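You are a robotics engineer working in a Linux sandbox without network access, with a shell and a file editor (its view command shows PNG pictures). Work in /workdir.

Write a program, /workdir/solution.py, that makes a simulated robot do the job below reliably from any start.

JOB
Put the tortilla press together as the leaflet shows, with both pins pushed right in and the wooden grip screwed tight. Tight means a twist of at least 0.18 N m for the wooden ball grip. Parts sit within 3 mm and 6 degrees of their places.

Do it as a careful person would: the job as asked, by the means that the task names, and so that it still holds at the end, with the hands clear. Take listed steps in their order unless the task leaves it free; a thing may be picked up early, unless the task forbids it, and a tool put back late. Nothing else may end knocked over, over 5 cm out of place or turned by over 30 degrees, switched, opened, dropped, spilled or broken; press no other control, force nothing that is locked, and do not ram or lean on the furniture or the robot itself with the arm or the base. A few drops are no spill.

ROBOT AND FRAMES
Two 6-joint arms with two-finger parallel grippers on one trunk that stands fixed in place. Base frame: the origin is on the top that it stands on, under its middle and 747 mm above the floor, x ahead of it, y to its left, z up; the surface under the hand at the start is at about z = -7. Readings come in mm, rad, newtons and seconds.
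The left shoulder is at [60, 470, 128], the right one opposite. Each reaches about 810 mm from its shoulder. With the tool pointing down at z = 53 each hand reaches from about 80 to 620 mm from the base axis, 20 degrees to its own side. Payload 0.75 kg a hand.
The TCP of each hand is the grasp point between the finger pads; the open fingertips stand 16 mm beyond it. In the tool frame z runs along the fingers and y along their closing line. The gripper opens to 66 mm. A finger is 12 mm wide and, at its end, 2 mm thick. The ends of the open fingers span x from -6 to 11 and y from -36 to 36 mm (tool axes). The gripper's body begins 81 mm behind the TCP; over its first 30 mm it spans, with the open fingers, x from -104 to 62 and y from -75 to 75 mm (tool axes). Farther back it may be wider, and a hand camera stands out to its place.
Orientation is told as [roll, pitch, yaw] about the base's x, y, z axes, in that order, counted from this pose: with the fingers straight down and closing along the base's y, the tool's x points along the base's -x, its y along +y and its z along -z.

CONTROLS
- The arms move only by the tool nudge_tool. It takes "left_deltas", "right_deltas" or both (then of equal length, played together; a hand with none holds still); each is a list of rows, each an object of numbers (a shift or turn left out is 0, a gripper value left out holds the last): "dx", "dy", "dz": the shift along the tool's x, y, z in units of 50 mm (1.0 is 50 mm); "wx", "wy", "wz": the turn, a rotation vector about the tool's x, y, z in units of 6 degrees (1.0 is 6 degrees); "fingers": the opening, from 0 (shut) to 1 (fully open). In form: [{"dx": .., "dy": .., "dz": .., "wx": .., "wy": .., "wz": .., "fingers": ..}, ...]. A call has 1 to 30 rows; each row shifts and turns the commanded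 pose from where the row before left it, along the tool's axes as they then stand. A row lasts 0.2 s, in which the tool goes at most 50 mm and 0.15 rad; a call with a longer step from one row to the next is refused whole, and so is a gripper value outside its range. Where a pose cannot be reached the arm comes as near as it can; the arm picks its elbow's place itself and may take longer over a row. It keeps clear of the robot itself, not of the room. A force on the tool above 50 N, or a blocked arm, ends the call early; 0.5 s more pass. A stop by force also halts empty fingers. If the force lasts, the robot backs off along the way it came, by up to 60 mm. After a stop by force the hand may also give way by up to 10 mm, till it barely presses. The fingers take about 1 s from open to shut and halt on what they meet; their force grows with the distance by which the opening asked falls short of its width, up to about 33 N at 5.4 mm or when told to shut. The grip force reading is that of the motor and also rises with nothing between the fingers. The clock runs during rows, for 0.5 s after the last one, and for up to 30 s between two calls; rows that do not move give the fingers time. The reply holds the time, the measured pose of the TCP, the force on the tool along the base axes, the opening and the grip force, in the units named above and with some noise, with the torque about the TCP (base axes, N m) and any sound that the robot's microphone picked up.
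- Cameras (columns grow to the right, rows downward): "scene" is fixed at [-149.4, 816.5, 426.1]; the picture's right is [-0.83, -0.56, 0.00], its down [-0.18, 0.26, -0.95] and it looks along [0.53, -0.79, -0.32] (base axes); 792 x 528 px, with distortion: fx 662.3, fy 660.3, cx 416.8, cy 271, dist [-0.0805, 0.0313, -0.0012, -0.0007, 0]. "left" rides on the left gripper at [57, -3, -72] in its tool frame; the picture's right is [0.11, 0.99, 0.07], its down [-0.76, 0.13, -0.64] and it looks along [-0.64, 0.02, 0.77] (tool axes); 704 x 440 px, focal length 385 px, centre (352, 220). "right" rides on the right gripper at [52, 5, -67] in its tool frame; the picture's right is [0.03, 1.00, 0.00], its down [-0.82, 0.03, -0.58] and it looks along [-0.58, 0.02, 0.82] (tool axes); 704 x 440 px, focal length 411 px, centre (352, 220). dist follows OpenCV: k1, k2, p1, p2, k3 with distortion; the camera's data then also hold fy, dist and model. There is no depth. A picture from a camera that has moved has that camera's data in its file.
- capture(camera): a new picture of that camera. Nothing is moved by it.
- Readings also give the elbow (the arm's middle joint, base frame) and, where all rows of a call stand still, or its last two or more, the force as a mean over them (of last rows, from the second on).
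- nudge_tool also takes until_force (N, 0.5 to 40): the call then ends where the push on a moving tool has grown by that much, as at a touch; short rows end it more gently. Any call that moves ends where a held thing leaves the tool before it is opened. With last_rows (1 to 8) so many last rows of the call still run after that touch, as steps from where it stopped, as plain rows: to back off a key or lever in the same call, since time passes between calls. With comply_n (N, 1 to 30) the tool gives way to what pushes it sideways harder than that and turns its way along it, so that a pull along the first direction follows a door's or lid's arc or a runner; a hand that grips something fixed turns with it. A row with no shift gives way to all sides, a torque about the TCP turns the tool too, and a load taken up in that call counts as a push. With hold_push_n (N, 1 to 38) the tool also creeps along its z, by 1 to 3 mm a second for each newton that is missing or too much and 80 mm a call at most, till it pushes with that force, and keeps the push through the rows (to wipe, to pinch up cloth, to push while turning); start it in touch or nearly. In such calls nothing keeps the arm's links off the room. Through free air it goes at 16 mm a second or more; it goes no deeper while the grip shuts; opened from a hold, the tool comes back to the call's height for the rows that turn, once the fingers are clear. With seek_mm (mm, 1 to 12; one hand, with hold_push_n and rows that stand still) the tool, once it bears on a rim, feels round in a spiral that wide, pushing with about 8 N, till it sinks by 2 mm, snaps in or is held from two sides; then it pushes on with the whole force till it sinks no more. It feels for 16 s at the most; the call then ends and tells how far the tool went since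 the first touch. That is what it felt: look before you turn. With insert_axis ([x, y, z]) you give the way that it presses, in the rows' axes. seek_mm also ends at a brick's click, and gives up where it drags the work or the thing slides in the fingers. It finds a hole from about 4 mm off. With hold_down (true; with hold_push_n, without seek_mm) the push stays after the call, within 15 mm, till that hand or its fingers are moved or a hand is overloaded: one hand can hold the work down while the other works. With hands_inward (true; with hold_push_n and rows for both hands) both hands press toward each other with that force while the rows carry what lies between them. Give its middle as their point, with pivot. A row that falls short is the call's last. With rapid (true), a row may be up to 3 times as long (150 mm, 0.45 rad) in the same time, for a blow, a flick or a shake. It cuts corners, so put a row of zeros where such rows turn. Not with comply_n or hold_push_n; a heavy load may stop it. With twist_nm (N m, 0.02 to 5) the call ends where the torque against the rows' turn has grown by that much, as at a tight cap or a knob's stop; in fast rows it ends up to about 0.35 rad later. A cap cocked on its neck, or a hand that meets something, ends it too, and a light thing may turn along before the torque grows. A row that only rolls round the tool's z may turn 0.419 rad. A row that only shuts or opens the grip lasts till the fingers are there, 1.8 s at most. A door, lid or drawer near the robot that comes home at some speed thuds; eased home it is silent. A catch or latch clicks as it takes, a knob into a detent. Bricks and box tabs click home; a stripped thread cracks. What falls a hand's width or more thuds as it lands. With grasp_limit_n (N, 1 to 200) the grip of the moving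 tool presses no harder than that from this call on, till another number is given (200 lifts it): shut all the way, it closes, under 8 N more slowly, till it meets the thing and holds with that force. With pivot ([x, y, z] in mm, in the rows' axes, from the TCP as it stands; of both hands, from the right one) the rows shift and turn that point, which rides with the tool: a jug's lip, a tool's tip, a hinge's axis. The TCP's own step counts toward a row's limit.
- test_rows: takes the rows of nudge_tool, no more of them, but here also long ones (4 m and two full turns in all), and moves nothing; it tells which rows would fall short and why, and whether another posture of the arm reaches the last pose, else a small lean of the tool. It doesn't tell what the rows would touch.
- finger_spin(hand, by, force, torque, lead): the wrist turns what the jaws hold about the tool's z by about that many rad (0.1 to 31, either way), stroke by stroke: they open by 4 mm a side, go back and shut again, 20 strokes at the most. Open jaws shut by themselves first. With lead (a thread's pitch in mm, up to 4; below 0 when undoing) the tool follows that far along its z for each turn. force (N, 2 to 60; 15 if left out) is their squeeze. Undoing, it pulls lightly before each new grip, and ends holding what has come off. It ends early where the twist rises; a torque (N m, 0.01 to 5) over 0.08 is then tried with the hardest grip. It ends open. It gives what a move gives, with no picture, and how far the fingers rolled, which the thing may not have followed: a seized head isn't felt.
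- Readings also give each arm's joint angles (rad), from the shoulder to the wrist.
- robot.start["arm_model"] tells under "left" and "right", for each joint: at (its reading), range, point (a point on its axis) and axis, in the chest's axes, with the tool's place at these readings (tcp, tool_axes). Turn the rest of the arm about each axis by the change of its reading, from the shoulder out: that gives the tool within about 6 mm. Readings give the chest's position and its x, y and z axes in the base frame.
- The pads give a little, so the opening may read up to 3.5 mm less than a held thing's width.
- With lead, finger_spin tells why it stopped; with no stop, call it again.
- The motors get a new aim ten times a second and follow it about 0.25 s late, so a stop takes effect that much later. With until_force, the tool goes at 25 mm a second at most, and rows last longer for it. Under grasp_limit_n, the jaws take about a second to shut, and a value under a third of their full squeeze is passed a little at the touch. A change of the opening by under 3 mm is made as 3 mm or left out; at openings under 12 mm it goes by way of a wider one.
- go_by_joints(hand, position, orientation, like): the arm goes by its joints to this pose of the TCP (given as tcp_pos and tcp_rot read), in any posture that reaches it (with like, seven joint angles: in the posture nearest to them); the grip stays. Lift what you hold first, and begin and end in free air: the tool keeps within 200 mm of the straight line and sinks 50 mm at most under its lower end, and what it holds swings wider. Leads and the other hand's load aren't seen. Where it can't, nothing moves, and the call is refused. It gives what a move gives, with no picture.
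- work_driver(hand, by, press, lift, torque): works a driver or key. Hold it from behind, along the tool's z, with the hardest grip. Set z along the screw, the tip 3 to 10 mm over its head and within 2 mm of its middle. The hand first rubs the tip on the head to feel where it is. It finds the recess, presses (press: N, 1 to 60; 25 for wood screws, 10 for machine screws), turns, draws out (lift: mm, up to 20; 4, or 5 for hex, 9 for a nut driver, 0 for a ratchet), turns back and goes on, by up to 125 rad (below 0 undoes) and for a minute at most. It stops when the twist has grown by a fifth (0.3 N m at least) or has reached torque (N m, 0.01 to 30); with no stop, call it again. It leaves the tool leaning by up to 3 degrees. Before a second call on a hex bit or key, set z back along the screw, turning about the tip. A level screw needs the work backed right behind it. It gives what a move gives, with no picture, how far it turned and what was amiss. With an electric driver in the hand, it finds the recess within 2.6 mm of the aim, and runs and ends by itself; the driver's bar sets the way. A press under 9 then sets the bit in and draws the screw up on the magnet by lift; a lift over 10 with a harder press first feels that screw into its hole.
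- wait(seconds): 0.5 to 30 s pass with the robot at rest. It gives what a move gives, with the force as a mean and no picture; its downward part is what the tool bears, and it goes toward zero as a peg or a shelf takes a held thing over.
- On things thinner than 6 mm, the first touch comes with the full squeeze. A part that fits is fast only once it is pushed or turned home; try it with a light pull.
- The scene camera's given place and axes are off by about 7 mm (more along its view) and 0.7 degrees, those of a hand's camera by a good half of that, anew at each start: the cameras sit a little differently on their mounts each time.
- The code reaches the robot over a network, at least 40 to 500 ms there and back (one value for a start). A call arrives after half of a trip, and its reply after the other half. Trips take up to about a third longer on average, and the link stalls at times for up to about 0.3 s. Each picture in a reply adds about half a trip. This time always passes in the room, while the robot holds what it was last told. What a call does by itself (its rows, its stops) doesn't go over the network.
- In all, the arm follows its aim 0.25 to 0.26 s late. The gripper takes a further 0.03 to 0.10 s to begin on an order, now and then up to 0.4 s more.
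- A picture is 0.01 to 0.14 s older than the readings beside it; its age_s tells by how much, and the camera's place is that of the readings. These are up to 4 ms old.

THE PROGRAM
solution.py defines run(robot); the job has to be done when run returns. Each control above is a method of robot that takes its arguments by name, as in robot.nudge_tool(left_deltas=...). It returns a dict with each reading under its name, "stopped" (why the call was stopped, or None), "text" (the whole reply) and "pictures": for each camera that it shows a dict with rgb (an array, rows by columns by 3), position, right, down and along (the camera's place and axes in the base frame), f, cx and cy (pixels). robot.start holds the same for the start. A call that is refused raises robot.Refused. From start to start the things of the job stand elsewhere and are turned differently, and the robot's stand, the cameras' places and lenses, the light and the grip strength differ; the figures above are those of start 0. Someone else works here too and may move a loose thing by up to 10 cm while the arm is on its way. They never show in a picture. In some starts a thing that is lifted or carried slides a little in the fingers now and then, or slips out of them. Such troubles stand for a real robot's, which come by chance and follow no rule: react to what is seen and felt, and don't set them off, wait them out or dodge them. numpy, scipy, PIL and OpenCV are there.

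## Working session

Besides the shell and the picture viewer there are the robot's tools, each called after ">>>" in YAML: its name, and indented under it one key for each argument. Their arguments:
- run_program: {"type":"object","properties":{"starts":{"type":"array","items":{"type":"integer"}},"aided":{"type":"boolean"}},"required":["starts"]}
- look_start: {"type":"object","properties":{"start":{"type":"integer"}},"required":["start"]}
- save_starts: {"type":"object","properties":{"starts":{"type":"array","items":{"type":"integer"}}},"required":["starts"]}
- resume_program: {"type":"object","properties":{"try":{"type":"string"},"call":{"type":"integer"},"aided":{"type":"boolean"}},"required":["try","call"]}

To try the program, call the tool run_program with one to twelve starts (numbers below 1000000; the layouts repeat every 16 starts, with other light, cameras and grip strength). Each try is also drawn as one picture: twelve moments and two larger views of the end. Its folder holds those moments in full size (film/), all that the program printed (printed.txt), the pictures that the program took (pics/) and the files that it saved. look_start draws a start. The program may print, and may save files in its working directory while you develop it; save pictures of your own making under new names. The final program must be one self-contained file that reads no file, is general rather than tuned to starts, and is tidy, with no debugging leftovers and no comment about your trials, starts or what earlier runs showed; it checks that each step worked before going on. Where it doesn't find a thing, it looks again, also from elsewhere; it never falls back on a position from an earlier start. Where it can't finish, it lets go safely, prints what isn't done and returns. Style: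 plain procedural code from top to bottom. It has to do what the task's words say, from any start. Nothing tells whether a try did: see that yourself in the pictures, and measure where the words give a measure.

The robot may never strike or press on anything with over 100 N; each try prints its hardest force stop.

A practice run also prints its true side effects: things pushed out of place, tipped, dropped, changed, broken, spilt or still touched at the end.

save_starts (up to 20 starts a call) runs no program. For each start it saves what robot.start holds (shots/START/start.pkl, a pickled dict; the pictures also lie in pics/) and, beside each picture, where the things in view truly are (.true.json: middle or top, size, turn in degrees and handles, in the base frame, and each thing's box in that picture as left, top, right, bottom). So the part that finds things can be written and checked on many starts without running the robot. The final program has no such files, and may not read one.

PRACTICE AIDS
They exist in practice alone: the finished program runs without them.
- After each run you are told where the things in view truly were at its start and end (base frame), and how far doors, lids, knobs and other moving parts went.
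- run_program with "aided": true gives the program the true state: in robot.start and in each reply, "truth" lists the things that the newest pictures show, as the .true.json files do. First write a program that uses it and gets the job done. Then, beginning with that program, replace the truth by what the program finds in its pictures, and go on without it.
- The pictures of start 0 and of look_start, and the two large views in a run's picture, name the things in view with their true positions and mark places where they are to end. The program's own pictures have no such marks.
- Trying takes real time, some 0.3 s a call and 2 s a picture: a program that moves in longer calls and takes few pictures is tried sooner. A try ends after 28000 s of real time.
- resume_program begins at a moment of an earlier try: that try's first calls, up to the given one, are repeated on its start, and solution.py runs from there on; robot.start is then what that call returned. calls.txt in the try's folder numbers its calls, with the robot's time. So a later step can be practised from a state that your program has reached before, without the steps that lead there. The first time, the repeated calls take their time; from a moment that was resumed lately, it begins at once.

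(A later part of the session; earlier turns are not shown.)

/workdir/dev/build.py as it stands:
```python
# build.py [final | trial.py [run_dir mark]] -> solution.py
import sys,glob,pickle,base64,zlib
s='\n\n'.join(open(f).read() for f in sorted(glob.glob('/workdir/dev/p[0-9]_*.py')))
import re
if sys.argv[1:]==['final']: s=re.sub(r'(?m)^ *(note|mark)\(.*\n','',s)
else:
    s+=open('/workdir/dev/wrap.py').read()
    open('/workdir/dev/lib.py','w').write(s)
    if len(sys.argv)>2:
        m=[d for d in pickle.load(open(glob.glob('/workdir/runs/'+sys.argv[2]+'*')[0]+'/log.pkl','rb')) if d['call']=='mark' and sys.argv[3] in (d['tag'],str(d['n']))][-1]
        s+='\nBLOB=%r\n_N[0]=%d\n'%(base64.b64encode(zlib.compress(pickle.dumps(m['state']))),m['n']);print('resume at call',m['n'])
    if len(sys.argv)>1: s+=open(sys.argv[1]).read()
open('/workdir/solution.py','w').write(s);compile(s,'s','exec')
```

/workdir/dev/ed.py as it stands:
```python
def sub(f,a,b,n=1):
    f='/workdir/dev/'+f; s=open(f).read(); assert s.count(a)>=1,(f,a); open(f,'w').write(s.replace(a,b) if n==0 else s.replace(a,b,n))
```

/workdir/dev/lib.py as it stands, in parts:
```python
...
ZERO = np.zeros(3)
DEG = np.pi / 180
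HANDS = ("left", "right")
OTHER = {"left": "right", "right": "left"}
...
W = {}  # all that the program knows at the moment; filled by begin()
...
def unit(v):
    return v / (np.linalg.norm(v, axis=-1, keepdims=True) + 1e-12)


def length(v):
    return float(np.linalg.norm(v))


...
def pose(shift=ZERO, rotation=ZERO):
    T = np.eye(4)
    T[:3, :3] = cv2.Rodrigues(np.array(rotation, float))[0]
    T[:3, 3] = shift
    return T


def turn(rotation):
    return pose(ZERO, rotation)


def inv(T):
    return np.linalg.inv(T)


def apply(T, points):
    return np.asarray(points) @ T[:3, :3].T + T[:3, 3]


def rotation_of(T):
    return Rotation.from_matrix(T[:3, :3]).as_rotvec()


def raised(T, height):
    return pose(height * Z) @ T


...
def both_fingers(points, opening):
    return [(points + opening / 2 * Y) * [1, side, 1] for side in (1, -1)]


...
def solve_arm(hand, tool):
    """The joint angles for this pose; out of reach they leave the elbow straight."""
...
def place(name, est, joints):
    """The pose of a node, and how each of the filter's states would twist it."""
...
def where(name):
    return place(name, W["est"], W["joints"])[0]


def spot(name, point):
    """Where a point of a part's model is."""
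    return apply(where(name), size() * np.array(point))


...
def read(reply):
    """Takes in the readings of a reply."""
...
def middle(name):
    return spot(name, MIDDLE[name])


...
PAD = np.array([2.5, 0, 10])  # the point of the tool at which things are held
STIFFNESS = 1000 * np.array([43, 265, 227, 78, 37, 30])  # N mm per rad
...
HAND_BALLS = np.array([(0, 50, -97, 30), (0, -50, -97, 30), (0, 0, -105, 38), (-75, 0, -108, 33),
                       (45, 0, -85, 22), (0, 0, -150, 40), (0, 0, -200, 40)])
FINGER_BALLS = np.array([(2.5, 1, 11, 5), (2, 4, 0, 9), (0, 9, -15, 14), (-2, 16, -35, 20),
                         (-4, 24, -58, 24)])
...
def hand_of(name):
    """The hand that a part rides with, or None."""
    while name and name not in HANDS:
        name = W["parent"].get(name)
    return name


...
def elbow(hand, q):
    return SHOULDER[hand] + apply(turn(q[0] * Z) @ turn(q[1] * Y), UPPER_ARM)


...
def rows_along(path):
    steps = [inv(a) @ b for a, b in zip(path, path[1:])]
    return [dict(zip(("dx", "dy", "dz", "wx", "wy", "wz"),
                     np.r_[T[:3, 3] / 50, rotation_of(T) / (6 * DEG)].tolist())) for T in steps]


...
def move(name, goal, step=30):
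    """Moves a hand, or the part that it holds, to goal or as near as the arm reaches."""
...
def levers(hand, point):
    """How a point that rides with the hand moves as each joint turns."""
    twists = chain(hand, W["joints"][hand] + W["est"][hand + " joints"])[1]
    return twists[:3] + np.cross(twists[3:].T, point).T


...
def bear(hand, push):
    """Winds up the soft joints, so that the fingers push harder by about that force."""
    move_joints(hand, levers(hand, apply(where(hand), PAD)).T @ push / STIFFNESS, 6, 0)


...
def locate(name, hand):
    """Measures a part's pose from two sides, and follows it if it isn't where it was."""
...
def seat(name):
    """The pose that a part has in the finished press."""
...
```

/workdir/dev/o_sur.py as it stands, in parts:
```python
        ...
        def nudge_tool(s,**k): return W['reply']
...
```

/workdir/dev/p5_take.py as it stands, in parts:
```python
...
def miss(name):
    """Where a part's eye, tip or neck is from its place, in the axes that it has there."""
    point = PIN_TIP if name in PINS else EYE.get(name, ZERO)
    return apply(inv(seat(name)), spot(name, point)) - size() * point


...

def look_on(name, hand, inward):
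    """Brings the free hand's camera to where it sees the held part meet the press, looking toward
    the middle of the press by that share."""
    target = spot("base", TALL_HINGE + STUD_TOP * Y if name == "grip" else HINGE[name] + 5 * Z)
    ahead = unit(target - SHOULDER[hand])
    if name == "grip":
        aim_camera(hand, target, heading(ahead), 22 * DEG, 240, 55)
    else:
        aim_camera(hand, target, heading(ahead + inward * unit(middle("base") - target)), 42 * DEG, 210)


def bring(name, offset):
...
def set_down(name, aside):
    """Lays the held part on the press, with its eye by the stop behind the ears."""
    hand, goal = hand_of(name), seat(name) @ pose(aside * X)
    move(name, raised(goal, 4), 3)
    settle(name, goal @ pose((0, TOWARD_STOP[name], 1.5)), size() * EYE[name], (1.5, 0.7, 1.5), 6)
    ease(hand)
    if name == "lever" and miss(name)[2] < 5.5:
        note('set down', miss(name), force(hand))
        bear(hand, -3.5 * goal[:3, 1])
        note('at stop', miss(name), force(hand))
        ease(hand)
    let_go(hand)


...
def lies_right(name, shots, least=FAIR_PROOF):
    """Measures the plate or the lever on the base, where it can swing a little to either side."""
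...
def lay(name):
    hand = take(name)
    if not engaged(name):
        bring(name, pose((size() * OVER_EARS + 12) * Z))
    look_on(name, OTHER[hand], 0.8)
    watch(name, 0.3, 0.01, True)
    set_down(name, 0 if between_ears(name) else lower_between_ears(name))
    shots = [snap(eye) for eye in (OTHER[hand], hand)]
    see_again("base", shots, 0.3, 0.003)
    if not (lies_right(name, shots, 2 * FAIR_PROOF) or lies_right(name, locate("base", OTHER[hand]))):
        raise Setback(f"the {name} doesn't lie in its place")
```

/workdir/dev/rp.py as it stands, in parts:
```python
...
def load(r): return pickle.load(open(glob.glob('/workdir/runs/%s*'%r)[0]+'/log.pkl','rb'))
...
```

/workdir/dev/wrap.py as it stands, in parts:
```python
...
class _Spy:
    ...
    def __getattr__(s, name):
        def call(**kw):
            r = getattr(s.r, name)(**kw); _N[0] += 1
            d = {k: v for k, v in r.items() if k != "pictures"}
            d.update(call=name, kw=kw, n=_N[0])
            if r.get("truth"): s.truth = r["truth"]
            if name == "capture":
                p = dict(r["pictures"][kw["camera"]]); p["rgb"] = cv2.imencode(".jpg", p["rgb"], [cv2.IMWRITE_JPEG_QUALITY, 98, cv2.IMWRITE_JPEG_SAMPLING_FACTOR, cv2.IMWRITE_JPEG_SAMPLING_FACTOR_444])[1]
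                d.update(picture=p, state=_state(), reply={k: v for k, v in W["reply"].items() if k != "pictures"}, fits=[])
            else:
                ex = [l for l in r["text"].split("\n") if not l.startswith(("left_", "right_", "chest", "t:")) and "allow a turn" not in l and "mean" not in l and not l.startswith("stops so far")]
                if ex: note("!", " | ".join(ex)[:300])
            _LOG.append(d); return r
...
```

```bash
cd /workdir/dev; cat > o_sh3.py <<'E'
from rp import *
import re
def rd(d,h): return pose(d[h+'_tcp_pos'],Rotation.from_euler('xyz',d[h+'_tcp_rot']).as_rotvec())@turn(np.pi*Y)
out=[]; F=[]
for run in sorted(glob.glob('/workdir/runs/0[4-7]*')):
    try: L=pickle.load(open(run+'/log.pkl','rb'))
    except Exception: continue
    aim={h:rd(L[0]['start'],h) for h in HANDS}; ok={h:L[0]['start']['t']<1 for h in HANDS}
    for d in L:
        if d['call']!='nudge_tool': continue
        T={h:rd(d,h) for h in HANDS}
        if length(T['left'][:3,3]-T['right'][:3,3])<300: out.append((run.split('/')[-1],d['n'],T['left'],T['right'],d['left_opening'],d['right_opening'],'other arm; short' in d['text']))
pickle.dump(out,open('/tmp/sh.pkl','wb')); print(len(out))
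E
python3 o_sh3.py; cat > o_sh4.py <<'E'
from rp import *
out=pickle.load(open('/tmp/sh.pkl','rb'))
def balls(hand,tool,width,extra):
    H=np.vstack([HAND_BALLS]); c=apply(tool,np.vstack(both_fingers(FINGER_BALLS[:,:3],width)+[H[:,:3]]))
    f=np.linspace(c[-1],elbow(hand,solve_arm(hand,tool)),6)[1:]
    return np.vstack([c,f,apply(tool,extra[:,:3])]),np.r_[FINGER_BALLS[:,3],FINGER_BALLS[:,3],H[:,3],[35]*5,extra[:,3]]
E=[np.zeros((0,4)),np.array([(-75,45,-100,30),(-75,-45,-100,30.)])]
def gap(o,e):
    a,ra=balls('left',o[2],o[4],e); b,rb=balls('right',o[3],o[5],e); D=np.linalg.norm(a[:,None]-b,axis=2)-ra[:,None]-rb
    i,j=np.unravel_index(D.argmin(),D.shape); return D.min(),i,j
seen=set()
for o in out:
    if o[6] and (o[0],o[1]//20) not in seen:
        seen.add((o[0],o[1]//20)); print(o[0],o[1],*['%.0f(%d,%d)'%gap(o,e) for e in E],'r tip in l',apply(inv(o[2]),o[3][:3,3]).round(),'l tip in r',apply(inv(o[3]),o[2][:3,3]).round())
for e in E:
    G={}
    for o in out[::3]:
        if not o[6]: G[o[0]]=min(G.get(o[0],99),gap(o,e)[0])
    print(np.percentile(list(G.values()),[0,5,25,50,75]))
E
python3 o_sh4.py
```

```text
16885
042_start88 339 -11(13,16) -11(13,16) r tip in l [-117.   38.  113.] l tip in r [-112.  -59. -108.]
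042_start88 340 -12(13,16) -12(13,16) r tip in l [-117.   38.  112.] l tip in r [-113.  -59. -108.]
044_start104 351 -11(13,16) -11(13,16) r tip in l [-114.    2.  115.] l tip in r [-104.  -68. -105.]
044_start107 51 2(16,13) -6(15,22) r tip in l [  9. 107. -57.] l tip in r [-71.  55.  83.]
044_start97 284 -14(13,16) -14(13,16) r tip in l [-91.  57. 100.] l tip in r [-84. -79. -91.]
045_start156 109 -12(15,3) -28(16,22) r tip in l [ -61.  -42. -132.] l tip in r [ 26. 102. 108.]
045_start156 127 -13(15,3) -31(16,22) r tip in l [ -61.  -40. -128.] l tip in r [ 26. 100. 105.]
045_start156 145 -13(15,3) -32(16,22) r tip in l [ -60.  -41. -127.] l tip in r [ 26.  98. 105.]
045_start156 163 -13(15,3) -32(16,22) r tip in l [ -60.  -41. -127.] l tip in r [ 26.  98. 105.]
045_start156 181 -13(15,3) -32(16,22) r tip in l [ -60.  -41. -127.] l tip in r [ 26.  98. 105.]
045_start156 217 -13(15,3) -32(16,22) r tip in l [ -60.  -41. -127.] l tip in r [ 26.  98. 105.]
045_start156 324 -9(9,4) -28(11,22) r tip in l [-68. -24. -11.] l tip in r [-13.  69.  21.]
045_start156 342 -9(9,4) -27(11,22) r tip in l [-67. -24. -12.] l tip in r [-12.  68.  22.]
048_start136 355 -11(13,16) -11(13,16) r tip in l [-100.   16.  140.] l tip in r [ -90.  -60. -135.]
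055_start360 316 -12(13,16) -12(13,16) r tip in l [-109.  -16.  113.] l tip in r [ -99.  -70. -101.]
060_start385 390 -13(13,16) -13(13,16) r tip in l [-85.  55.  98.] l tip in r [-75. -82. -86.]
072_start408 297 16(13,13) -13(22,8) r tip in l [-113.   60.  -66.] l tip in r [-82. -83.  86.]
072_start408 363 21(17,13) -15(22,8) r tip in l [-119.   57.  -75.] l tip in r [-87. -84.  92.]
072_start408 454 18(17,13) -9(22,8) r tip in l [-130.   41.  -78.] l tip in r [-98. -64. 105.]
072_start408 475 20(17,13) -1(22,6) r tip in l [-135.   38. -102.] l tip in r [-95. -62. 130.]
072_start408 557 19(17,13) -16(22,7) r tip in l [-123.   49.  -81.] l tip in r [-86. -76. 104.]
072_start408 576 19(17,13) -11(22,6) r tip in l [-124.   47. -105.] l tip in r [-82. -72. 128.]
[-13.8  -3.9   4.3  12.3  21.7]
[-53.8 -41.2 -22.7 -10.8   2.8]
```

```bash
cd /workdir; cat > solution.py <<'E'
def run(robot):
    rows=[{'dz':.25},{'dz':.25},{'dz':.25},{'dx':-.2},{'dx':.4},{'dx':-.2,'dy':.2},{'dy':-.4}]
    for k in range(3):
        r=robot.test_rows(left_deltas=rows)
        print({a:b for a,b in r.items() if not a.startswith(('left','right','chest'))})
        robot.nudge_tool(right_deltas=[{'dz':-.3}])
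E
```

```text
(no output)
```

>>> resume_program:
  try: "062_start408"
  call: 338
  aided: true

```text
start 408: the program ran to its end; ended at 721 s after 6 calls; force stops 0; side effects: press lever is still touched; picture: runs/073_start408/film.png
truly, at the start (base frame, mm): tortilla press base middle [327.0, 37.0, 34.0], turned -104.0 degrees; press top plate middle [355.0, 254.0, 15.0], turned 113.0 degrees; hinge pin middle [262.0, -189.0, 12.0], turned 39.0 degrees; press lever middle [339.0, -143.0, 22.0], turned -96.0 degrees; hinge pin middle [386.0, -318.0, 12.0], turned -153.0 degrees; wooden ball grip middle [410.0, 366.0, 21.0], turned -96.0 degrees; green drying board middle [333.0, 22.0, 6.0], turned -92.0 degrees; tortilla press leaflet middle [602.0, 110.0, 126.0], turned -91.0 degrees
truly, at the end (base frame, mm): tortilla press base middle [284.0, 39.0, 34.0], turned -96.0 degrees; press top plate middle [298.0, 38.0, 35.0], turned -97.0 degrees; hinge pin middle [262.0, -188.0, 12.0], turned 39.0 degrees; press lever middle [290.0, 39.0, 95.0], turned -97.0 degrees; hinge pin middle [378.0, 18.0, 31.0], turned -97.0 degrees; wooden ball grip middle [409.0, 367.0, 21.0], turned -96.0 degrees; green drying board middle [333.0, 23.0, 6.0], turned -92.0 degrees; tortilla press leaflet middle [602.0, 110.0, 126.0], turned -91.0 degrees
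: {}}
{'stopped': None, 'text': 'every row is in reach', 'every row is in reach': '', 'truth': [{'name': 'tortilla press base', 'centre': [284.0, 39.0, 34.0], 'size': [160.0, 220.0, 61.0], 'yaw': -96.0, 'tilt': 0, 'foot_top_z': [3.0, 65.0]}, {'name': 'press top plate', 'centre': [298.0, 38.0, 35.0], 'size': [156.0, 182.0, 24.0], 'yaw': -97.0, 'tilt': 0, 'foot_top_z': [23.0, 47.0]}, {'name': 'hinge pin', 'centre': [262.0, -188.0, 12.0], 'size': [62.0, 18.0, 18.0], 'yaw': 39.0, 'tilt': 8, 'foot_top_z': [2.0, 22.0]}, {'name': 'press lever', 'centre': [290.0, 39.0, 95.0], 'size': [25.0, 219.0, 25.0], 'yaw': -97.0, 'tilt': 4, 'foot_top_z': [76.0, 114.0]}, {'name': 'hinge pin', 'centre': [378.0, 18.0, 31.0], 'size': [62.0, 18.0, 18.0], 'yaw': -97.0, 'tilt': 11, 'foot_top_z': [21.0, 42.0]}, {'name': 'wooden ball grip', 'centre': [409.0, 367.0, 21.0], 'size': [31.0, 31.0, 35.0], 'yaw': -96.0, 'tilt': 0, 'foot_top_z': [3.0, 38.0]}, {'name': 'green drying board', 'centre': [333.0, 23.0, 6.0], 'size': [837.0, 282.0, 25.0], 'yaw': -92.0, 'tilt': 0, 'foot_top_z': [-6.0, 18.0]}, {'name': 'tortilla press leaflet', 'centre': [602.0, 110.0, 126.0], 'size': [420.0, 193.0, 265.0], 'yaw': -91.0, 'tilt': 0, 'foot_top_z': [-6.0, 259.0]}], 'pictures': {}}
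{'stopped': None, 'text': 'every row is in reach', 'every row is in reach': '', 'truth': [{'name': 'tortilla press base', 'centre': [284.0, 39.0, 34.0], 'size': [160.0, 220.0, 61.0], 'yaw': -96.0, 'tilt': 0, 'foot_top_z': [3.0, 65.0]}, {'name': 'press top plate', 'centre': [298.0, 38.0, 35.0], 'size': [156.0, 182.0, 24.0], 'yaw': -97.0, 'tilt': 0, 'foot_top_z': [23.0, 47.0]}, {'name': 'hinge pin', 'centre': [262.0, -188.0, 12.0], 'size': [62.0, 18.0, 18.0], 'yaw': 39.0, 'tilt': 8, 'foot_top_z': [2.0, 22.0]}, {'name': 'press lever', 'centre': [290.0, 39.0, 95.0], 'size': [25.0, 219.0, 25.0], 'yaw': -97.0, 'tilt': 4, 'foot_top_z': [76.0, 114.0]}, {'name': 'hinge pin', 'centre': [378.0, 18.0, 31.0], 'size': [62.0, 18.0, 18.0], 'yaw': -97.0, 'tilt': 11, 'foot_top_z': [21.0, 42.0]}, {'name': 'wooden ball grip', 'centre': [409.0, 367.0, 21.0], 'size': [31.0, 31.0, 35.0], 'yaw': -96.0, 'tilt': 0, 'foot_top_z': [3.0, 38.0]}, {'name': 'green drying board', 'centre': [333.0, 23.0, 6.0], 'size': [837.0, 282.0, 25.0], 'yaw': -92.0, 'tilt': 0, 'foot_top_z': [-6.0, 18.0]}, {'name': 'tortilla press leaflet', 'centre': [602.0, 110.0, 126.0], 'size': [420.0, 193.0, 265.0], 'yaw': -91.0, 'tilt': 0, 'foot_top_z': [-6.0, 259.0]}], 'pictures': {}}
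```

```bash
cd /workdir/dev; cat > /tmp/e.py <<'E'
import sys; sys.path.insert(0,'/workdir/dev')
from ed import sub
sub('p5_take.py','''def look_on(name, hand, inward):''','''def give_room(name):
    """Draws the free hand back until the robot would let the held part go down to its place."""
    hand = hand_of(name)
    path = [where(hand)] + [raised(pose(8 * aside) @ where(hand), -share * miss(name)[2])
                            for share, aside in product((0, 0.5, 1), (X, Y, -X, -Y))]
    for _ in range(4):
        if "other arm" not in W["robot"].test_rows(**{hand + "_deltas": rows_along(path)})["text"]:
            return
        move(OTHER[hand], where(OTHER[hand]) @ pose(-20 * Z))


def look_on(name, hand, inward):''')
sub('p5_take.py','''unit(middle("base") - target)), 42 * DEG, 210)
''','''unit(middle("base") - target)), 42 * DEG, 210)
    give_room(name)
''')
sub('wrap.py','"mean" not in l and','"mean" not in l and "every row is in" not in l and')
E
python3 /tmp/e.py; python3 build.py t_408.py 063_start408 lever
```

```text
resume at call 242
```

>>> resume_program:
  try: "062_start408"
  call: 293
  aided: true

```text
start 408: the program ran to its end; ended at 1157 s after 301 calls; force stops 0; side effects: none; picture: runs/074_start408/film.png
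truly, at the start (base frame, mm): tortilla press base middle [327.0, 37.0, 34.0], turned -104.0 degrees; press top plate middle [355.0, 254.0, 15.0], turned 113.0 degrees; hinge pin middle [262.0, -189.0, 12.0], turned 39.0 degrees; press lever middle [339.0, -143.0, 22.0], turned -96.0 degrees; hinge pin middle [386.0, -318.0, 12.0], turned -153.0 degrees; wooden ball grip middle [410.0, 366.0, 21.0], turned -96.0 degrees; green drying board middle [333.0, 22.0, 6.0], turned -92.0 degrees; tortilla press leaflet middle [602.0, 110.0, 126.0], turned -91.0 degrees
truly, at the end (base frame, mm): tortilla press base middle [284.0, 40.0, 34.0], turned -97.0 degrees; press top plate middle [298.0, 40.0, 35.0], turned -98.0 degrees; hinge pin middle [188.0, 42.0, 56.0], turned -96.0 degrees; press lever middle [289.0, 37.0, 59.0], turned -99.0 degrees; hinge pin middle [377.0, 18.0, 31.0], turned -98.0 degrees; wooden ball grip middle [409.0, 367.0, 21.0], turned -96.0 degrees; green drying board middle [333.0, 23.0, 6.0], turned -92.0 degrees; tortilla press leaflet middle [602.0, 110.0, 126.0], turned -91.0 degrees
Setback: the lever doesn't lie in its place.
Setback: the second pin is no longer where it was.
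The tortilla press is put together.
```

```bash
cd /workdir/dev; grep -v ' push \|base known\|lies plate' ../runs/074*/notes.txt | sed 's/  */ /g' | cut -c1-170 | head -40
```

```text
[248] located base True [ 2.6 -2.6 -0.1] [ 0. -0. 1.] [0.23, 0.26]
[256] located lever True [-14.7 6.3 3.4] [ 0. -0. 1.] [0.34, 0.28, 0.28, 0.24]
[266] closed on lever 0.50 [-0.3 0.1 -0.2]
[268] == lever held t=676
[276] not seen 276 base 0.00
[277] ! right hand out of reach, approached as far as the arm can: row 6 (row 6: the arm would meet the other arm; short by 4.0 mm and 0.052 rad)
[278] ! left hand would fall short: row 3 (row 3: the arm would meet the other arm; short by 9.0 mm and 0.0 rad; another posture of the arm reaches the last pose)
[282] not seen 282 base 0.00
[292] between [ 0.7 0.6 10.3]
[294] set down [-0.9 -2. 3.2] [-0.2 2.7 -2.5]
[295] at stop [ 1.3 -12.8 7.1] [-0.4 3.9 0.1]
[298] ! left hand out of reach, approached as far as the arm can: row 2 (row 2: the arm would meet the other arm; short by 12.0 mm and 0.0 rad)
[300] lies lever 15 [ -0.5 -13.3 8.2] [-2.1 0.1 -2.7]
[301] ! left hand out of reach, approached as far as the arm can: row 2 (row 2: the arm would meet the other arm; short by 16.0 mm and 0.0 rad)
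[307] located base True [ 0.4 1.5 -0. ] [-0. 0. 1.] [0.39, 0.29]
[307] lies lever 11 [ -2.5 -11.6 8.2] [-1.8 0.7 2.4]
[307] == setback t=737
[316] located base True [ 0.8 -0.6 -0. ] [-0. 0. 1.] [0.39, 0.31]
[326] located lever True [ 0.5 2.3 -3.4] [ 0.1 -0.1 1. ] [0.39, 0.4, 0.3, 0.29]
[335] closed on lever 0.50 [0.5 1.2 0.6]
[337] not seen 337 lever 0.17
[337] == lever held t=824
[344] not seen 344 base 0.00
[348] not seen 348 base 0.00
[353] between [ 0.4 0. 10.1]
[357] set down [ 0.5 -0.7 5.3] [-3.1 6.5 -0.6]
[358] at stop [ 0.9 -5.3 6.2] [3.2 3.7 1.1]
[363] lies lever 16 [ 0.7 -0.2 -0.1] [-0.1 -1.3 -1.2]
[363] == lever t=860
[369] located second pin True [ -1.7 -11.1 3.7] [-0.1 -0. 1. ] [0.27, 0.34]
[378] blocked (7, 7) [-0.5 -0.9 5.2] [-4.6 -6.2 10.5]
[392] blocked (2.5, 2.5) [1. 0.4 5.1] [-2.9 -5.1 16.5]
[412] blocked (-2.5, 9) [ 4.1 -0. 5.5] [ 9.8 -1.2 2.6]
[416] not seen 416 second pin 0.17
[416] == setback t=950
[428] located base True [-0.5 1.1 -0.1] [-0. 0. 1.] [0.23, 0.25]
[428] lies lever 13 [-0.3 0.1 -0.1] [ 0. -1.1 -1.5]
[434] located second pin True [-1.1 1. 0.8] [-0.1 0. 1. ] [0.33, 0.28]
[446] blocked (7, 7) [ 0.4 -2.3 6.7] [ -2.8 -10.5 18.6]
[465] blocked (2.5, 2.5) [ 1. -0.3 5.9] [6. 6.7 3.6]
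```

```bash
cd /workdir/dev; cat > o_stop.py <<'E'
from rp import *
import re
from rp import _cp
A=[]
for run in sorted(glob.glob('/workdir/runs/0[4-7]*')):
    try: T=open(run+'/notes.txt').read()
    except Exception: continue
    ms=list(re.finditer(r'\[(\d+)\] set down \[(.*?)\].*\n(?:.*!.*\n)?.*at stop \[(.*?)\].*\n(?:.*(?:!|not seen).*\n)*.*lies lever (\d+) \[(.*?)\]',T))
    if not ms: continue
    L=pickle.load(open(run+'/log.pkl','rb'))
    for m in ms:
        n=int(m[1]); d=[d for d in L if d['call']=='capture' and d['n']<n][-1]; W.update(_cp.deepcopy(d['state']))
        if d['fits']: W['est']=[f for f in d['fits']][-1]['before']['est']
        h=hand_of('lever'); r=[d for d in L if d['n']==n and d['call']=='nudge_tool'][0]; read(r)
        tilt=rotation_of(inv(seat('lever'))@where('lever'))[0]/DEG
        J=levers(h,apply(where(h),PAD)); R=seat('lever')[:3,:3]; by=J.T@(-3.5*R[:,1])/STIFFNESS; cmd=R.T@levers(h,spot('lever',ZERO))@by
        v=[np.array(m[i].split(),float) for i in (2,3,5)]
        A.append((v[1][1]-v[0][1],'%s %s down y%.1f z%.1f tilt %.1f cmd %s went %s lies y%.1f z%.1f'%(run[-12:],h[0],*v[0][1:],tilt,cmd.round(),v[1]-v[0],*v[2][1:]),v,cmd,tilt))
A.sort(key=itemgetter(0)); print(len(A))
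for a in A[:14]+A[len(A)//2:len(A)//2+3]+A[-3:]: print(re.sub(' +',' ',a[1]))
print('lies y',np.percentile([a[2][2][1] for a in A],[0,5,25,50,75,95,100]),'down z',np.percentile([a[2][0][2] for a in A],[0,25,50,75,100]),'tilt',np.percentile([a[4] for a in A],[0,25,50,75,100]))
E
python3 o_stop.py
```

```text
55
048_start135 r down y-0.2 z8.4 tilt -0.5 cmd [ 4. -26. 1.] went [ 1.8 -16.2 1.9] lies y-16.0 z12.1
074_start408 l down y-2.0 z3.2 tilt -0.8 cmd [ 4. -16. 1.] went [ 2.2 -10.8 3.9] lies y-13.3 z8.2
074_start408 l down y-0.7 z5.3 tilt -0.2 cmd [ 4. -17. 1.] went [ 0.4 -4.6 0.9] lies y-0.2 z-0.1
049_start137 r down y-1.7 z1.4 tilt -0.2 cmd [ 2. -22. 1.] went [ 0.7 -4.4 -0.5] lies y-0.1 z0.2
060_start387 r down y-0.7 z4.6 tilt -0.5 cmd [ 3. -25. 1.] went [-0.8 -3.5 1.5] lies y-0.5 z0.1
060_start386 r down y-0.9 z2.9 tilt -0.3 cmd [ 5. -27. 1.] went [-0.2 -2.4 0.9] lies y1.4 z-0.5
049_start137 r down y-0.2 z4.0 tilt 0.5 cmd [ 2. -22. 1.] went [ 0.6 -2.3 0.5] lies y-0.6 z0.6
049_start137 r down y1.1 z2.6 tilt 1.1 cmd [ 5. -23. 1.] went [ 0.4 -2.3 -1. ] lies y4.6 z-0.5
063_start408 r down y-0.5 z3.2 tilt -0.5 cmd [ 3. -28. 0.] went [ 0.8 -2.1 -0.3] lies y0.0 z0.1
049_start137 r down y0.6 z2.6 tilt 0.8 cmd [ 4. -23. 1.] went [ 1.2 -2. -0.6] lies y2.7 z-1.2
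055_start360 r down y-0.2 z2.8 tilt 0.6 cmd [ -3. -25. 0.] went [ 0.6 -1.8 3. ] lies y0.1 z0.5
048_start134 r down y-1.1 z1.9 tilt 0.3 cmd [ -4. -24. -0.] went [-0.7 -1.8 -1.4] lies y-0.3 z-0.0
048_start126 r down y-0.6 z2.5 tilt 0.1 cmd [ -1. -24. 1.] went [-0.4 -1.5 -0.1] lies y-0.6 z-0.1
055_start328 r down y-0.5 z2.7 tilt -0.1 cmd [ -3. -24. 0.] went [ 0.4 -1.5 -0.2] lies y-0.1 z-0.4
047_start131 l down y-0.2 z3.1 tilt 0.1 cmd [ 5. -12. 1.] went [ 0.8 -0.6 0.1] lies y2.1 z-0.5
052_start317 r down y-0.3 z3.0 tilt 0.3 cmd [ -2. -26. 0.] went [-0.9 -0.6 -1.9] lies y-1.1 z0.5
052_start319 r down y-0.9 z3.4 tilt 0.1 cmd [ 0. -19. 1.] went [-0.2 -0.6 -0.8] lies y-0.1 z0.2
072_start408 r down y-0.7 z0.9 tilt 0.1 cmd [ -3. -24. -0.] went [1.2 0.1 0.1] lies y-1.1 z-0.1
048_start133 r down y-1.6 z5.1 tilt -0.2 cmd [ 3. -23. 1.] went [ 0. 0.1 -0.2] lies y-0.1 z-0.5
060_start381 r down y-1.3 z1.7 tilt 0.2 cmd [ -3. -25. 1.] went [-0.5 0.2 -0.9] lies y1.1 z-0.5
lies y [-16.   -1.2  -0.6  -0.3   0.    1.6   4.6] down z [-1.1  1.4  2.5  3.2  8.4] tilt [-0.8 -0.2  0.1  0.4  1.1]
```

```bash
cd /workdir/dev; python3 - <<'E'
from ed import sub
sub('p5_take.py','bear(hand, -3.5 * goal[:3, 1])','bear(hand, -3.5 * goal[:3, 1] - 3 * Z)')
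sub('p5_take.py','lies_right(name, locate("base", OTHER[hand]))','lies_right(name, locate("base", hand))')
E
python3 build.py
```

```text
(no output)
```

>>> run_program:
  starts: [414,415,416,417,418,419,420,421,422,423,425,428]
  aided: true

```text
start 414: the program ran to its end; ended at 1134 s after 684 calls; force stops 0; side effects: none; picture: runs/075_start414/film.png
truly, at the start (base frame, mm): tortilla press base middle [316.0, -7.0, 34.0], turned -104.0 degrees; press top plate middle [406.0, 203.0, 14.0], turned 43.0 degrees; hinge pin middle [298.0, -248.0, 10.0], turned 18.0 degrees; press lever middle [348.0, -127.0, 21.0], turned -97.0 degrees; hinge pin middle [372.0, -312.0, 10.0], turned 133.0 degrees; wooden ball grip middle [461.0, 506.0, 10.0], turned -124.0 degrees
truly, at the end (base frame, mm): tortilla press base middle [308.0, -9.0, 34.0], turned -109.0 degrees; press top plate middle [321.0, -13.0, 35.0], turned -109.0 degrees; hinge pin middle [207.0, 13.0, 58.0], turned -110.0 degrees; press lever middle [313.0, -10.0, 61.0], turned -109.0 degrees; hinge pin middle [401.0, -52.0, 31.0], turned -109.0 degrees; wooden ball grip middle [412.0, -44.0, 82.0], turned -143.0 degrees; green drying board middle [336.0, 39.0, 4.0], turned -95.0 degrees
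Setback: the second pin is no longer where it was.
The tortilla press is put together.

start 415: the program ran to its end; ended at 1043 s after 647 calls; force stops 0; side effects: none; picture: runs/075_start415/film.png
truly, at the start (base frame, mm): tortilla press base middle [248.0, -79.0, 34.0], turned -61.0 degrees; press top plate middle [242.0, 160.0, 15.0], turned 116.0 degrees; hinge pin middle [335.0, -366.0, 12.0], turned -136.0 degrees; press lever middle [289.0, -224.0, 20.0], turned -90.0 degrees; hinge pin middle [420.0, -307.0, 12.0], turned -25.0 degrees; wooden ball grip middle [281.0, 283.0, 21.0], turned -65.0 degrees; green drying board middle [272.0, -77.0, 6.0], turned -80.0 degrees; window sash middle [653.0, 548.0, 569.0], turned to 0.0 degrees (shut 0.0, open 80.0); tortilla press leaflet middle [539.0, -40.0, 127.0], turned -79.0 degrees
truly, at the end (base frame, mm): tortilla press base middle [223.0, 3.0, 34.0], turned -101.0 degrees; press top plate middle [236.0, 0.0, 34.0], turned -101.0 degrees; hinge pin middle [129.0, 11.0, 55.0], turned -100.0 degrees; press lever middle [228.0, 2.0, 58.0], turned -101.0 degrees; hinge pin middle [313.0, -25.0, 31.0], turned -102.0 degrees; wooden ball grip middle [322.0, -15.0, 77.0], turned -149.0 degrees; green drying board middle [272.0, -77.0, 6.0], turned -80.0 degrees; tortilla press leaflet middle [539.0, -40.0, 127.0], turned -79.0 degrees
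truly, parts that move: window sash turns from 0 (shut) to 80 (open) degrees: 0 at the start, 0 to 0 on the way, 0 at the end
The tortilla press is put together.

start 416: the program ran to its end; ended at 1139 s after 661 calls; force stops 0; side effects: none; picture: runs/075_start416/film.png
truly, at the start (base frame, mm): tortilla press base middle [298.0, -46.0, 34.0], turned -80.0 degrees; press top plate middle [251.0, 152.0, 15.0], turned 121.0 degrees; hinge pin middle [330.0, -316.0, 17.0], turned -80.0 degrees; press lever middle [335.0, -199.0, 22.0], turned 102.0 degrees; hinge pin middle [422.0, -388.0, 11.0], turned -157.0 degrees; wooden ball grip middle [351.0, 331.0, 20.0], turned -158.0 degrees
truly, at the end (base frame, mm): tortilla press base middle [264.0, -4.0, 34.0], turned -86.0 degrees; press top plate middle [277.0, -3.0, 34.0], turned -85.0 degrees; hinge pin middle [168.0, -21.0, 56.0], turned -85.0 degrees; press lever middle [269.0, -4.0, 59.0], turned -86.0 degrees; hinge pin middle [361.0, -7.0, 31.0], turned -86.0 degrees; wooden ball grip middle [367.0, 4.0, 79.0], turned -57.0 degrees; green drying board middle [313.0, -43.0, 5.0], turned -80.0 degrees; tortilla press leaflet middle [567.0, 38.0, 125.0], turned -80.0 degrees
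Setback: the first pin isn't right in.
The tortilla press is put together.

start 417: the program ran to its end; ended at 1088 s after 660 calls; force stops 0; side effects: none; picture: runs/075_start417/film.png
truly, at the start (base frame, mm): tortilla press base middle [342.0, 61.0, 35.0], turned -89.0 degrees; press top plate middle [329.0, 295.0, 16.0], turned -134.0 degrees; hinge pin middle [370.0, -180.0, 12.0], turned -102.0 degrees; press lever middle [360.0, -86.0, 22.0], turned -88.0 degrees; hinge pin middle [476.0, -208.0, 12.0], turned -14.0 degrees; wooden ball grip middle [470.0, 315.0, 21.0], turned 127.0 degrees; green drying board middle [352.0, 77.0, 6.0], turned -88.0 degrees; tortilla press leaflet middle [622.0, 91.0, 126.0], turned -88.0 degrees
truly, at the end (base frame, mm): tortilla press base middle [315.0, 65.0, 35.0], turned -98.0 degrees; press top plate middle [328.0, 63.0, 35.0], turned -99.0 degrees; hinge pin middle [217.0, 67.0, 57.0], turned -98.0 degrees; press lever middle [320.0, 65.0, 60.0], turned -97.0 degrees; hinge pin middle [410.0, 41.0, 32.0], turned -99.0 degrees; wooden ball grip middle [419.0, 52.0, 80.0], turned -42.0 degrees; green drying board middle [353.0, 78.0, 6.0], turned -88.0 degrees; tortilla press leaflet middle [622.0, 91.0, 126.0], turned -88.0 degrees
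Setback: the second pin is no longer where it was.
The tortilla press is put together.

start 418: the simulator could not run this start; take another

start 419: the program ran to its end; ended at 1095 s after 616 calls; force stops 0; side effects: none; picture: runs/075_start419/film.png
truly, at the start (base frame, mm): tortilla press base middle [298.0, 19.0, 40.0], turned -122.0 degrees; press top plate middle [347.0, 230.0, 20.0], turned -166.0 degrees; hinge pin middle [232.0, -181.0, 16.0], turned 133.0 degrees; press lever middle [280.0, -108.0, 25.0], turned -123.0 degrees; hinge pin middle [333.0, -260.0, 17.0], turned -49.0 degrees; wooden ball grip middle [472.0, 235.0, 26.0], turned 23.0 degrees; green drying board middle [305.0, 46.0, 10.0], turned -103.0 degrees; tortilla press leaflet middle [579.0, -2.0, 130.0], turned -106.0 degrees
truly, at the end (base frame, mm): tortilla press base middle [293.0, 52.0, 40.0], turned -98.0 degrees; press top plate middle [307.0, 50.0, 41.0], turned -98.0 degrees; hinge pin middle [393.0, 26.0, 38.0], turned -98.0 degrees; press lever middle [299.0, 52.0, 68.0], turned -98.0 degrees; hinge pin middle [189.0, 55.0, 64.0], turned -98.0 degrees; wooden ball grip middle [403.0, 38.0, 89.0], turned -124.0 degrees; green drying board middle [306.0, 47.0, 10.0], turned -102.0 degrees
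Setback: the first pin isn't right in.
Setback: the second pin isn't right in.
The tortilla press is put together.

start 420: the program ran to its end; ended at 888 s after 543 calls; force stops 0; side effects: none; picture: runs/075_start420/film.png
truly, at the start (base frame, mm): tortilla press base middle [314.0, 49.0, 42.0], turned -98.0 degrees; press top plate middle [385.0, 271.0, 22.0], turned -33.0 degrees; hinge pin middle [311.0, -321.0, 18.0], turned 162.0 degrees; press lever middle [328.0, -120.0, 28.0], turned 93.0 degrees; hinge pin middle [363.0, -290.0, 18.0], turned -147.0 degrees; wooden ball grip middle [425.0, 436.0, 27.0], turned -163.0 degrees
truly, at the end (base frame, mm): tortilla press base middle [280.0, 48.0, 42.0], turned -93.0 degrees; press top plate middle [295.0, 48.0, 43.0], turned -93.0 degrees; hinge pin middle [384.0, 32.0, 39.0], turned -93.0 degrees; press lever middle [286.0, 49.0, 70.0], turned -93.0 degrees; hinge pin middle [175.0, 42.0, 66.0], turned -93.0 degrees; wooden ball grip middle [392.0, 43.0, 91.0], turned -133.0 degrees; green drying board middle [321.0, 65.0, 11.0], turned -90.0 degrees; tortilla press leaflet middle [593.0, 85.0, 131.0], turned -89.0 degrees
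The tortilla press is put together.

start 421: the program ran to its end; ended at 1234 s after 598 calls; force stops 0; side effects: none; picture: runs/075_start421/film.png
truly, at the start (base frame, mm): tortilla press base middle [249.0, -53.0, 37.0], turned -72.0 degrees; press top plate middle [214.0, 124.0, 19.0], turned -81.0 degrees; hinge pin middle [279.0, -339.0, 15.0], turned 5.0 degrees; press lever middle [307.0, -218.0, 25.0], turned 109.0 degrees; hinge pin middle [413.0, -384.0, 15.0], turned 49.0 degrees; wooden ball grip middle [205.0, 316.0, 24.0], turned 22.0 degrees; window sash middle [610.0, 599.0, 572.0], turned to 0.0 degrees (shut 0.0, open 80.0)
truly, at the end (base frame, mm): tortilla press base middle [211.0, 10.0, 37.0], turned -109.0 degrees; press top plate middle [224.0, 6.0, 38.0], turned -110.0 degrees; hinge pin middle [117.0, 31.0, 59.0], turned -108.0 degrees; press lever middle [217.0, 9.0, 63.0], turned -109.0 degrees; hinge pin middle [298.0, -32.0, 34.0], turned -109.0 degrees; wooden ball grip middle [309.0, -22.0, 82.0], turned -161.0 degrees; green drying board middle [255.0, -46.0, 9.0], turned -76.0 degrees
truly, parts that move: window sash turns from 0 (shut) to 80 (open) degrees: 0 at the start, 0 to 0 on the way, 0 at the end
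Setback: the grip is no longer where it was.
The tortilla press is put together.

start 422: the program ran to its end; ended at 974 s after 571 calls; force stops 0; side effects: none; picture: runs/075_start422/film.png
truly, at the start (base frame, mm): tortilla press base middle [321.0, 101.0, 37.0], turned -77.0 degrees; press top plate middle [384.0, 275.0, 18.0], turned -81.0 degrees; hinge pin middle [311.0, -198.0, 25.0], turned 22.0 degrees; press lever middle [369.0, -94.0, 25.0], turned -100.0 degrees; hinge pin middle [432.0, -197.0, 14.0], turned -114.0 degrees; wooden ball grip middle [319.0, 429.0, 23.0], turned -123.0 degrees; green drying board middle [333.0, 81.0, 8.0], turned -89.0 degrees; tortilla press leaflet middle [600.0, 113.0, 128.0], turned -90.0 degrees
truly, at the end (base frame, mm): tortilla press base middle [284.0, 38.0, 37.0], turned -95.0 degrees; press top plate middle [298.0, 37.0, 38.0], turned -95.0 degrees; hinge pin middle [183.0, 35.0, 61.0], turned -94.0 degrees; press lever middle [289.0, 39.0, 64.0], turned -94.0 degrees; hinge pin middle [383.0, 19.0, 35.0], turned -95.0 degrees; wooden ball grip middle [391.0, 31.0, 84.0], turned 22.0 degrees; green drying board middle [334.0, 81.0, 8.0], turned -89.0 degrees; tortilla press leaflet middle [600.0, 113.0, 128.0], turned -90.0 degrees
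Setback: the first pin is no longer where it was.
The tortilla press is put together.

start 423: the program ran to its end; ended at 975 s after 619 calls; force stops 0; side effects: none; picture: runs/075_start423/film.png
truly, at the start (base frame, mm): tortilla press base middle [314.0, -23.0, 38.0], turned -80.0 degrees; press top plate middle [271.0, 191.0, 17.0], turned -125.0 degrees; hinge pin middle [389.0, -360.0, 13.0], turned 44.0 degrees; press lever middle [408.0, -178.0, 24.0], turned 119.0 degrees; hinge pin middle [467.0, -353.0, 13.0], turned 98.0 degrees; wooden ball grip middle [264.0, 428.0, 13.0], turned 167.0 degrees; green drying board middle [319.0, -28.0, 6.0], turned -77.0 degrees; tortilla press leaflet middle [578.0, 59.0, 127.0], turned -76.0 degrees
truly, at the end (base frame, mm): tortilla press base middle [288.0, 29.0, 38.0], turned -114.0 degrees; press top plate middle [302.0, 24.0, 39.0], turned -114.0 degrees; hinge pin middle [187.0, 62.0, 62.0], turned -114.0 degrees; press lever middle [294.0, 28.0, 66.0], turned -114.0 degrees; hinge pin middle [380.0, -24.0, 35.0], turned -115.0 degrees; wooden ball grip middle [392.0, -15.0, 87.0], turned -106.0 degrees; green drying board middle [319.0, -27.0, 6.0], turned -77.0 degrees; tortilla press leaflet middle [578.0, 59.0, 127.0], turned -76.0 degrees
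Setback: the plate has slipped from the fingers.
Setback: the first pin isn't right in.
The tortilla press is put together.

start 425: the program ran to its end; ended at 956 s after 538 calls; force stops 0; side effects: none; picture: runs/075_start425/film.png
truly, at the start (base frame, mm): tortilla press base middle [274.0, -59.0, 40.0], turned -93.0 degrees; press top plate middle [243.0, 132.0, 21.0], turned -118.0 degrees; hinge pin middle [341.0, -282.0, 18.0], turned -8.0 degrees; press lever middle [319.0, -216.0, 28.0], turned 103.0 degrees; hinge pin middle [391.0, -363.0, 18.0], turned 20.0 degrees; wooden ball grip middle [147.0, 276.0, 27.0], turned 23.0 degrees
truly, at the end (base frame, mm): tortilla press base middle [211.0, 11.0, 40.0], turned -109.0 degrees; press top plate middle [224.0, 7.0, 41.0], turned -110.0 degrees; hinge pin middle [299.0, -31.0, 38.0], turned -110.0 degrees; press lever middle [217.0, 10.0, 66.0], turned -109.0 degrees; hinge pin middle [116.0, 32.0, 62.0], turned -109.0 degrees; wooden ball grip middle [310.0, -21.0, 86.0], turned -80.0 degrees; green drying board middle [269.0, -55.0, 12.0], turned -77.0 degrees
Setback: the first pin isn't right in.
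The tortilla press is put together.

start 428: the program ran to its end; ended at 1058 s after 648 calls; force stops 0; side effects: none; picture: runs/075_start428/film.png
truly, at the start (base frame, mm): tortilla press base middle [275.0, -2.0, 39.0], turned 5.0 degrees; press top plate middle [355.0, 244.0, 19.0], turned -6.0 degrees; hinge pin middle [288.0, -336.0, 15.0], turned -176.0 degrees; press lever middle [412.0, -130.0, 19.0], turned -8.0 degrees; hinge pin middle [342.0, -271.0, 15.0], turned 23.0 degrees; wooden ball grip middle [293.0, 379.0, 25.0], turned -1.0 degrees
truly, at the end (base frame, mm): tortilla press base middle [242.0, 67.0, 39.0], turned -89.0 degrees; press top plate middle [256.0, 67.0, 40.0], turned -90.0 degrees; hinge pin middle [141.0, 55.0, 62.0], turned -90.0 degrees; press lever middle [248.0, 69.0, 65.0], turned -89.0 degrees; hinge pin middle [342.0, 57.0, 36.0], turned -90.0 degrees; wooden ball grip middle [350.0, 70.0, 86.0], turned 123.0 degrees; green drying board middle [285.0, 34.0, 9.0], turned -96.0 degrees
The tortilla press is put together.
```

```bash
cd /workdir/dev; python3 build.py final; python3 lint.py; awk 'length>112' ../solution.py; wc -l ../solution.py; mkdir -p /workdir/final5; cp ../solution.py /workdir/final5/; cp p*.py /workdir/final5/; ls /workdir /workdir/dev
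```

```text
unused run
2051 lines
2050 ../solution.py
/workdir:
dev
final1
final2
final3
final4
final5
old
old48
pics
runs
shots
solution.py
start0

/workdir/dev:
build.py
calls.py
crop.py
ed.py
ends.py
fing.py
fit0.pkl
fit0.py
fit1.py
fit2.py
geo.py
jt.py
last.py
lay.py
lib.py
libold.py
lint.py
models.py
mont.py
nt.sh
o_408.py
o_aim.py
o_al.py
o_at.py
o_b.py
o_bias.py
o_board.py
o_bore.py
o_cmd.py
o_cmp.py
o_creep.py
o_cross.py
o_drag.py
o_eye.py
o_ez.py
o_false.py
o_fin.py
o_find.py
o_flip.py
o_fric.py
o_gm.py
o_gm2.py
o_gr.py
o_hd.py
o_hd2.py
o_hit.py
o_hold.py
o_ih.py
o_j.py
o_jd.py
o_lev.py
o_lie.py
o_lie2.py
o_loc.py
o_lu0.py
o_lu1.py
o_lu2.py
o_lu3.py
o_lv.py
o_marks.py
o_mem.py
o_miss.py
o_mouth.py
o_out.py
o_pin.py
o_pl.py
o_pq.py
o_ps.py
o_rel.py
o_rl.py
o_room.py
o_sd.py
o_sh.py
o_sh2.py
o_sh3.py
o_sh4.py
o_sl.py
o_slide.py
o_srch.py
o_st.py
o_stop.py
o_sur.py
o_tip.py
o_tip2.py
o_top.py
o_tr.py
o_tw.py
o_twin.py
o_vw.py
ov.py
p1_core.py
p2_find.py
p3_move.py
p4_look.py
p5_take.py
p6_slide.py
p7_pins.py
p8_grip.py
p9_run.py
pc.py
pm.py
probe_lib.py
rp.py
t1.py
t2.py
t3.py
t4.py
t_408.py
t_end.py
t_go.py
t_grip.py
t_hd.py
t_id.py
t_lu.py
t_pin.py
t_push.py
t_settle.py
t_stuck.py
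t_survey.py
t_sv.py
th.pkl
wrap.py
```

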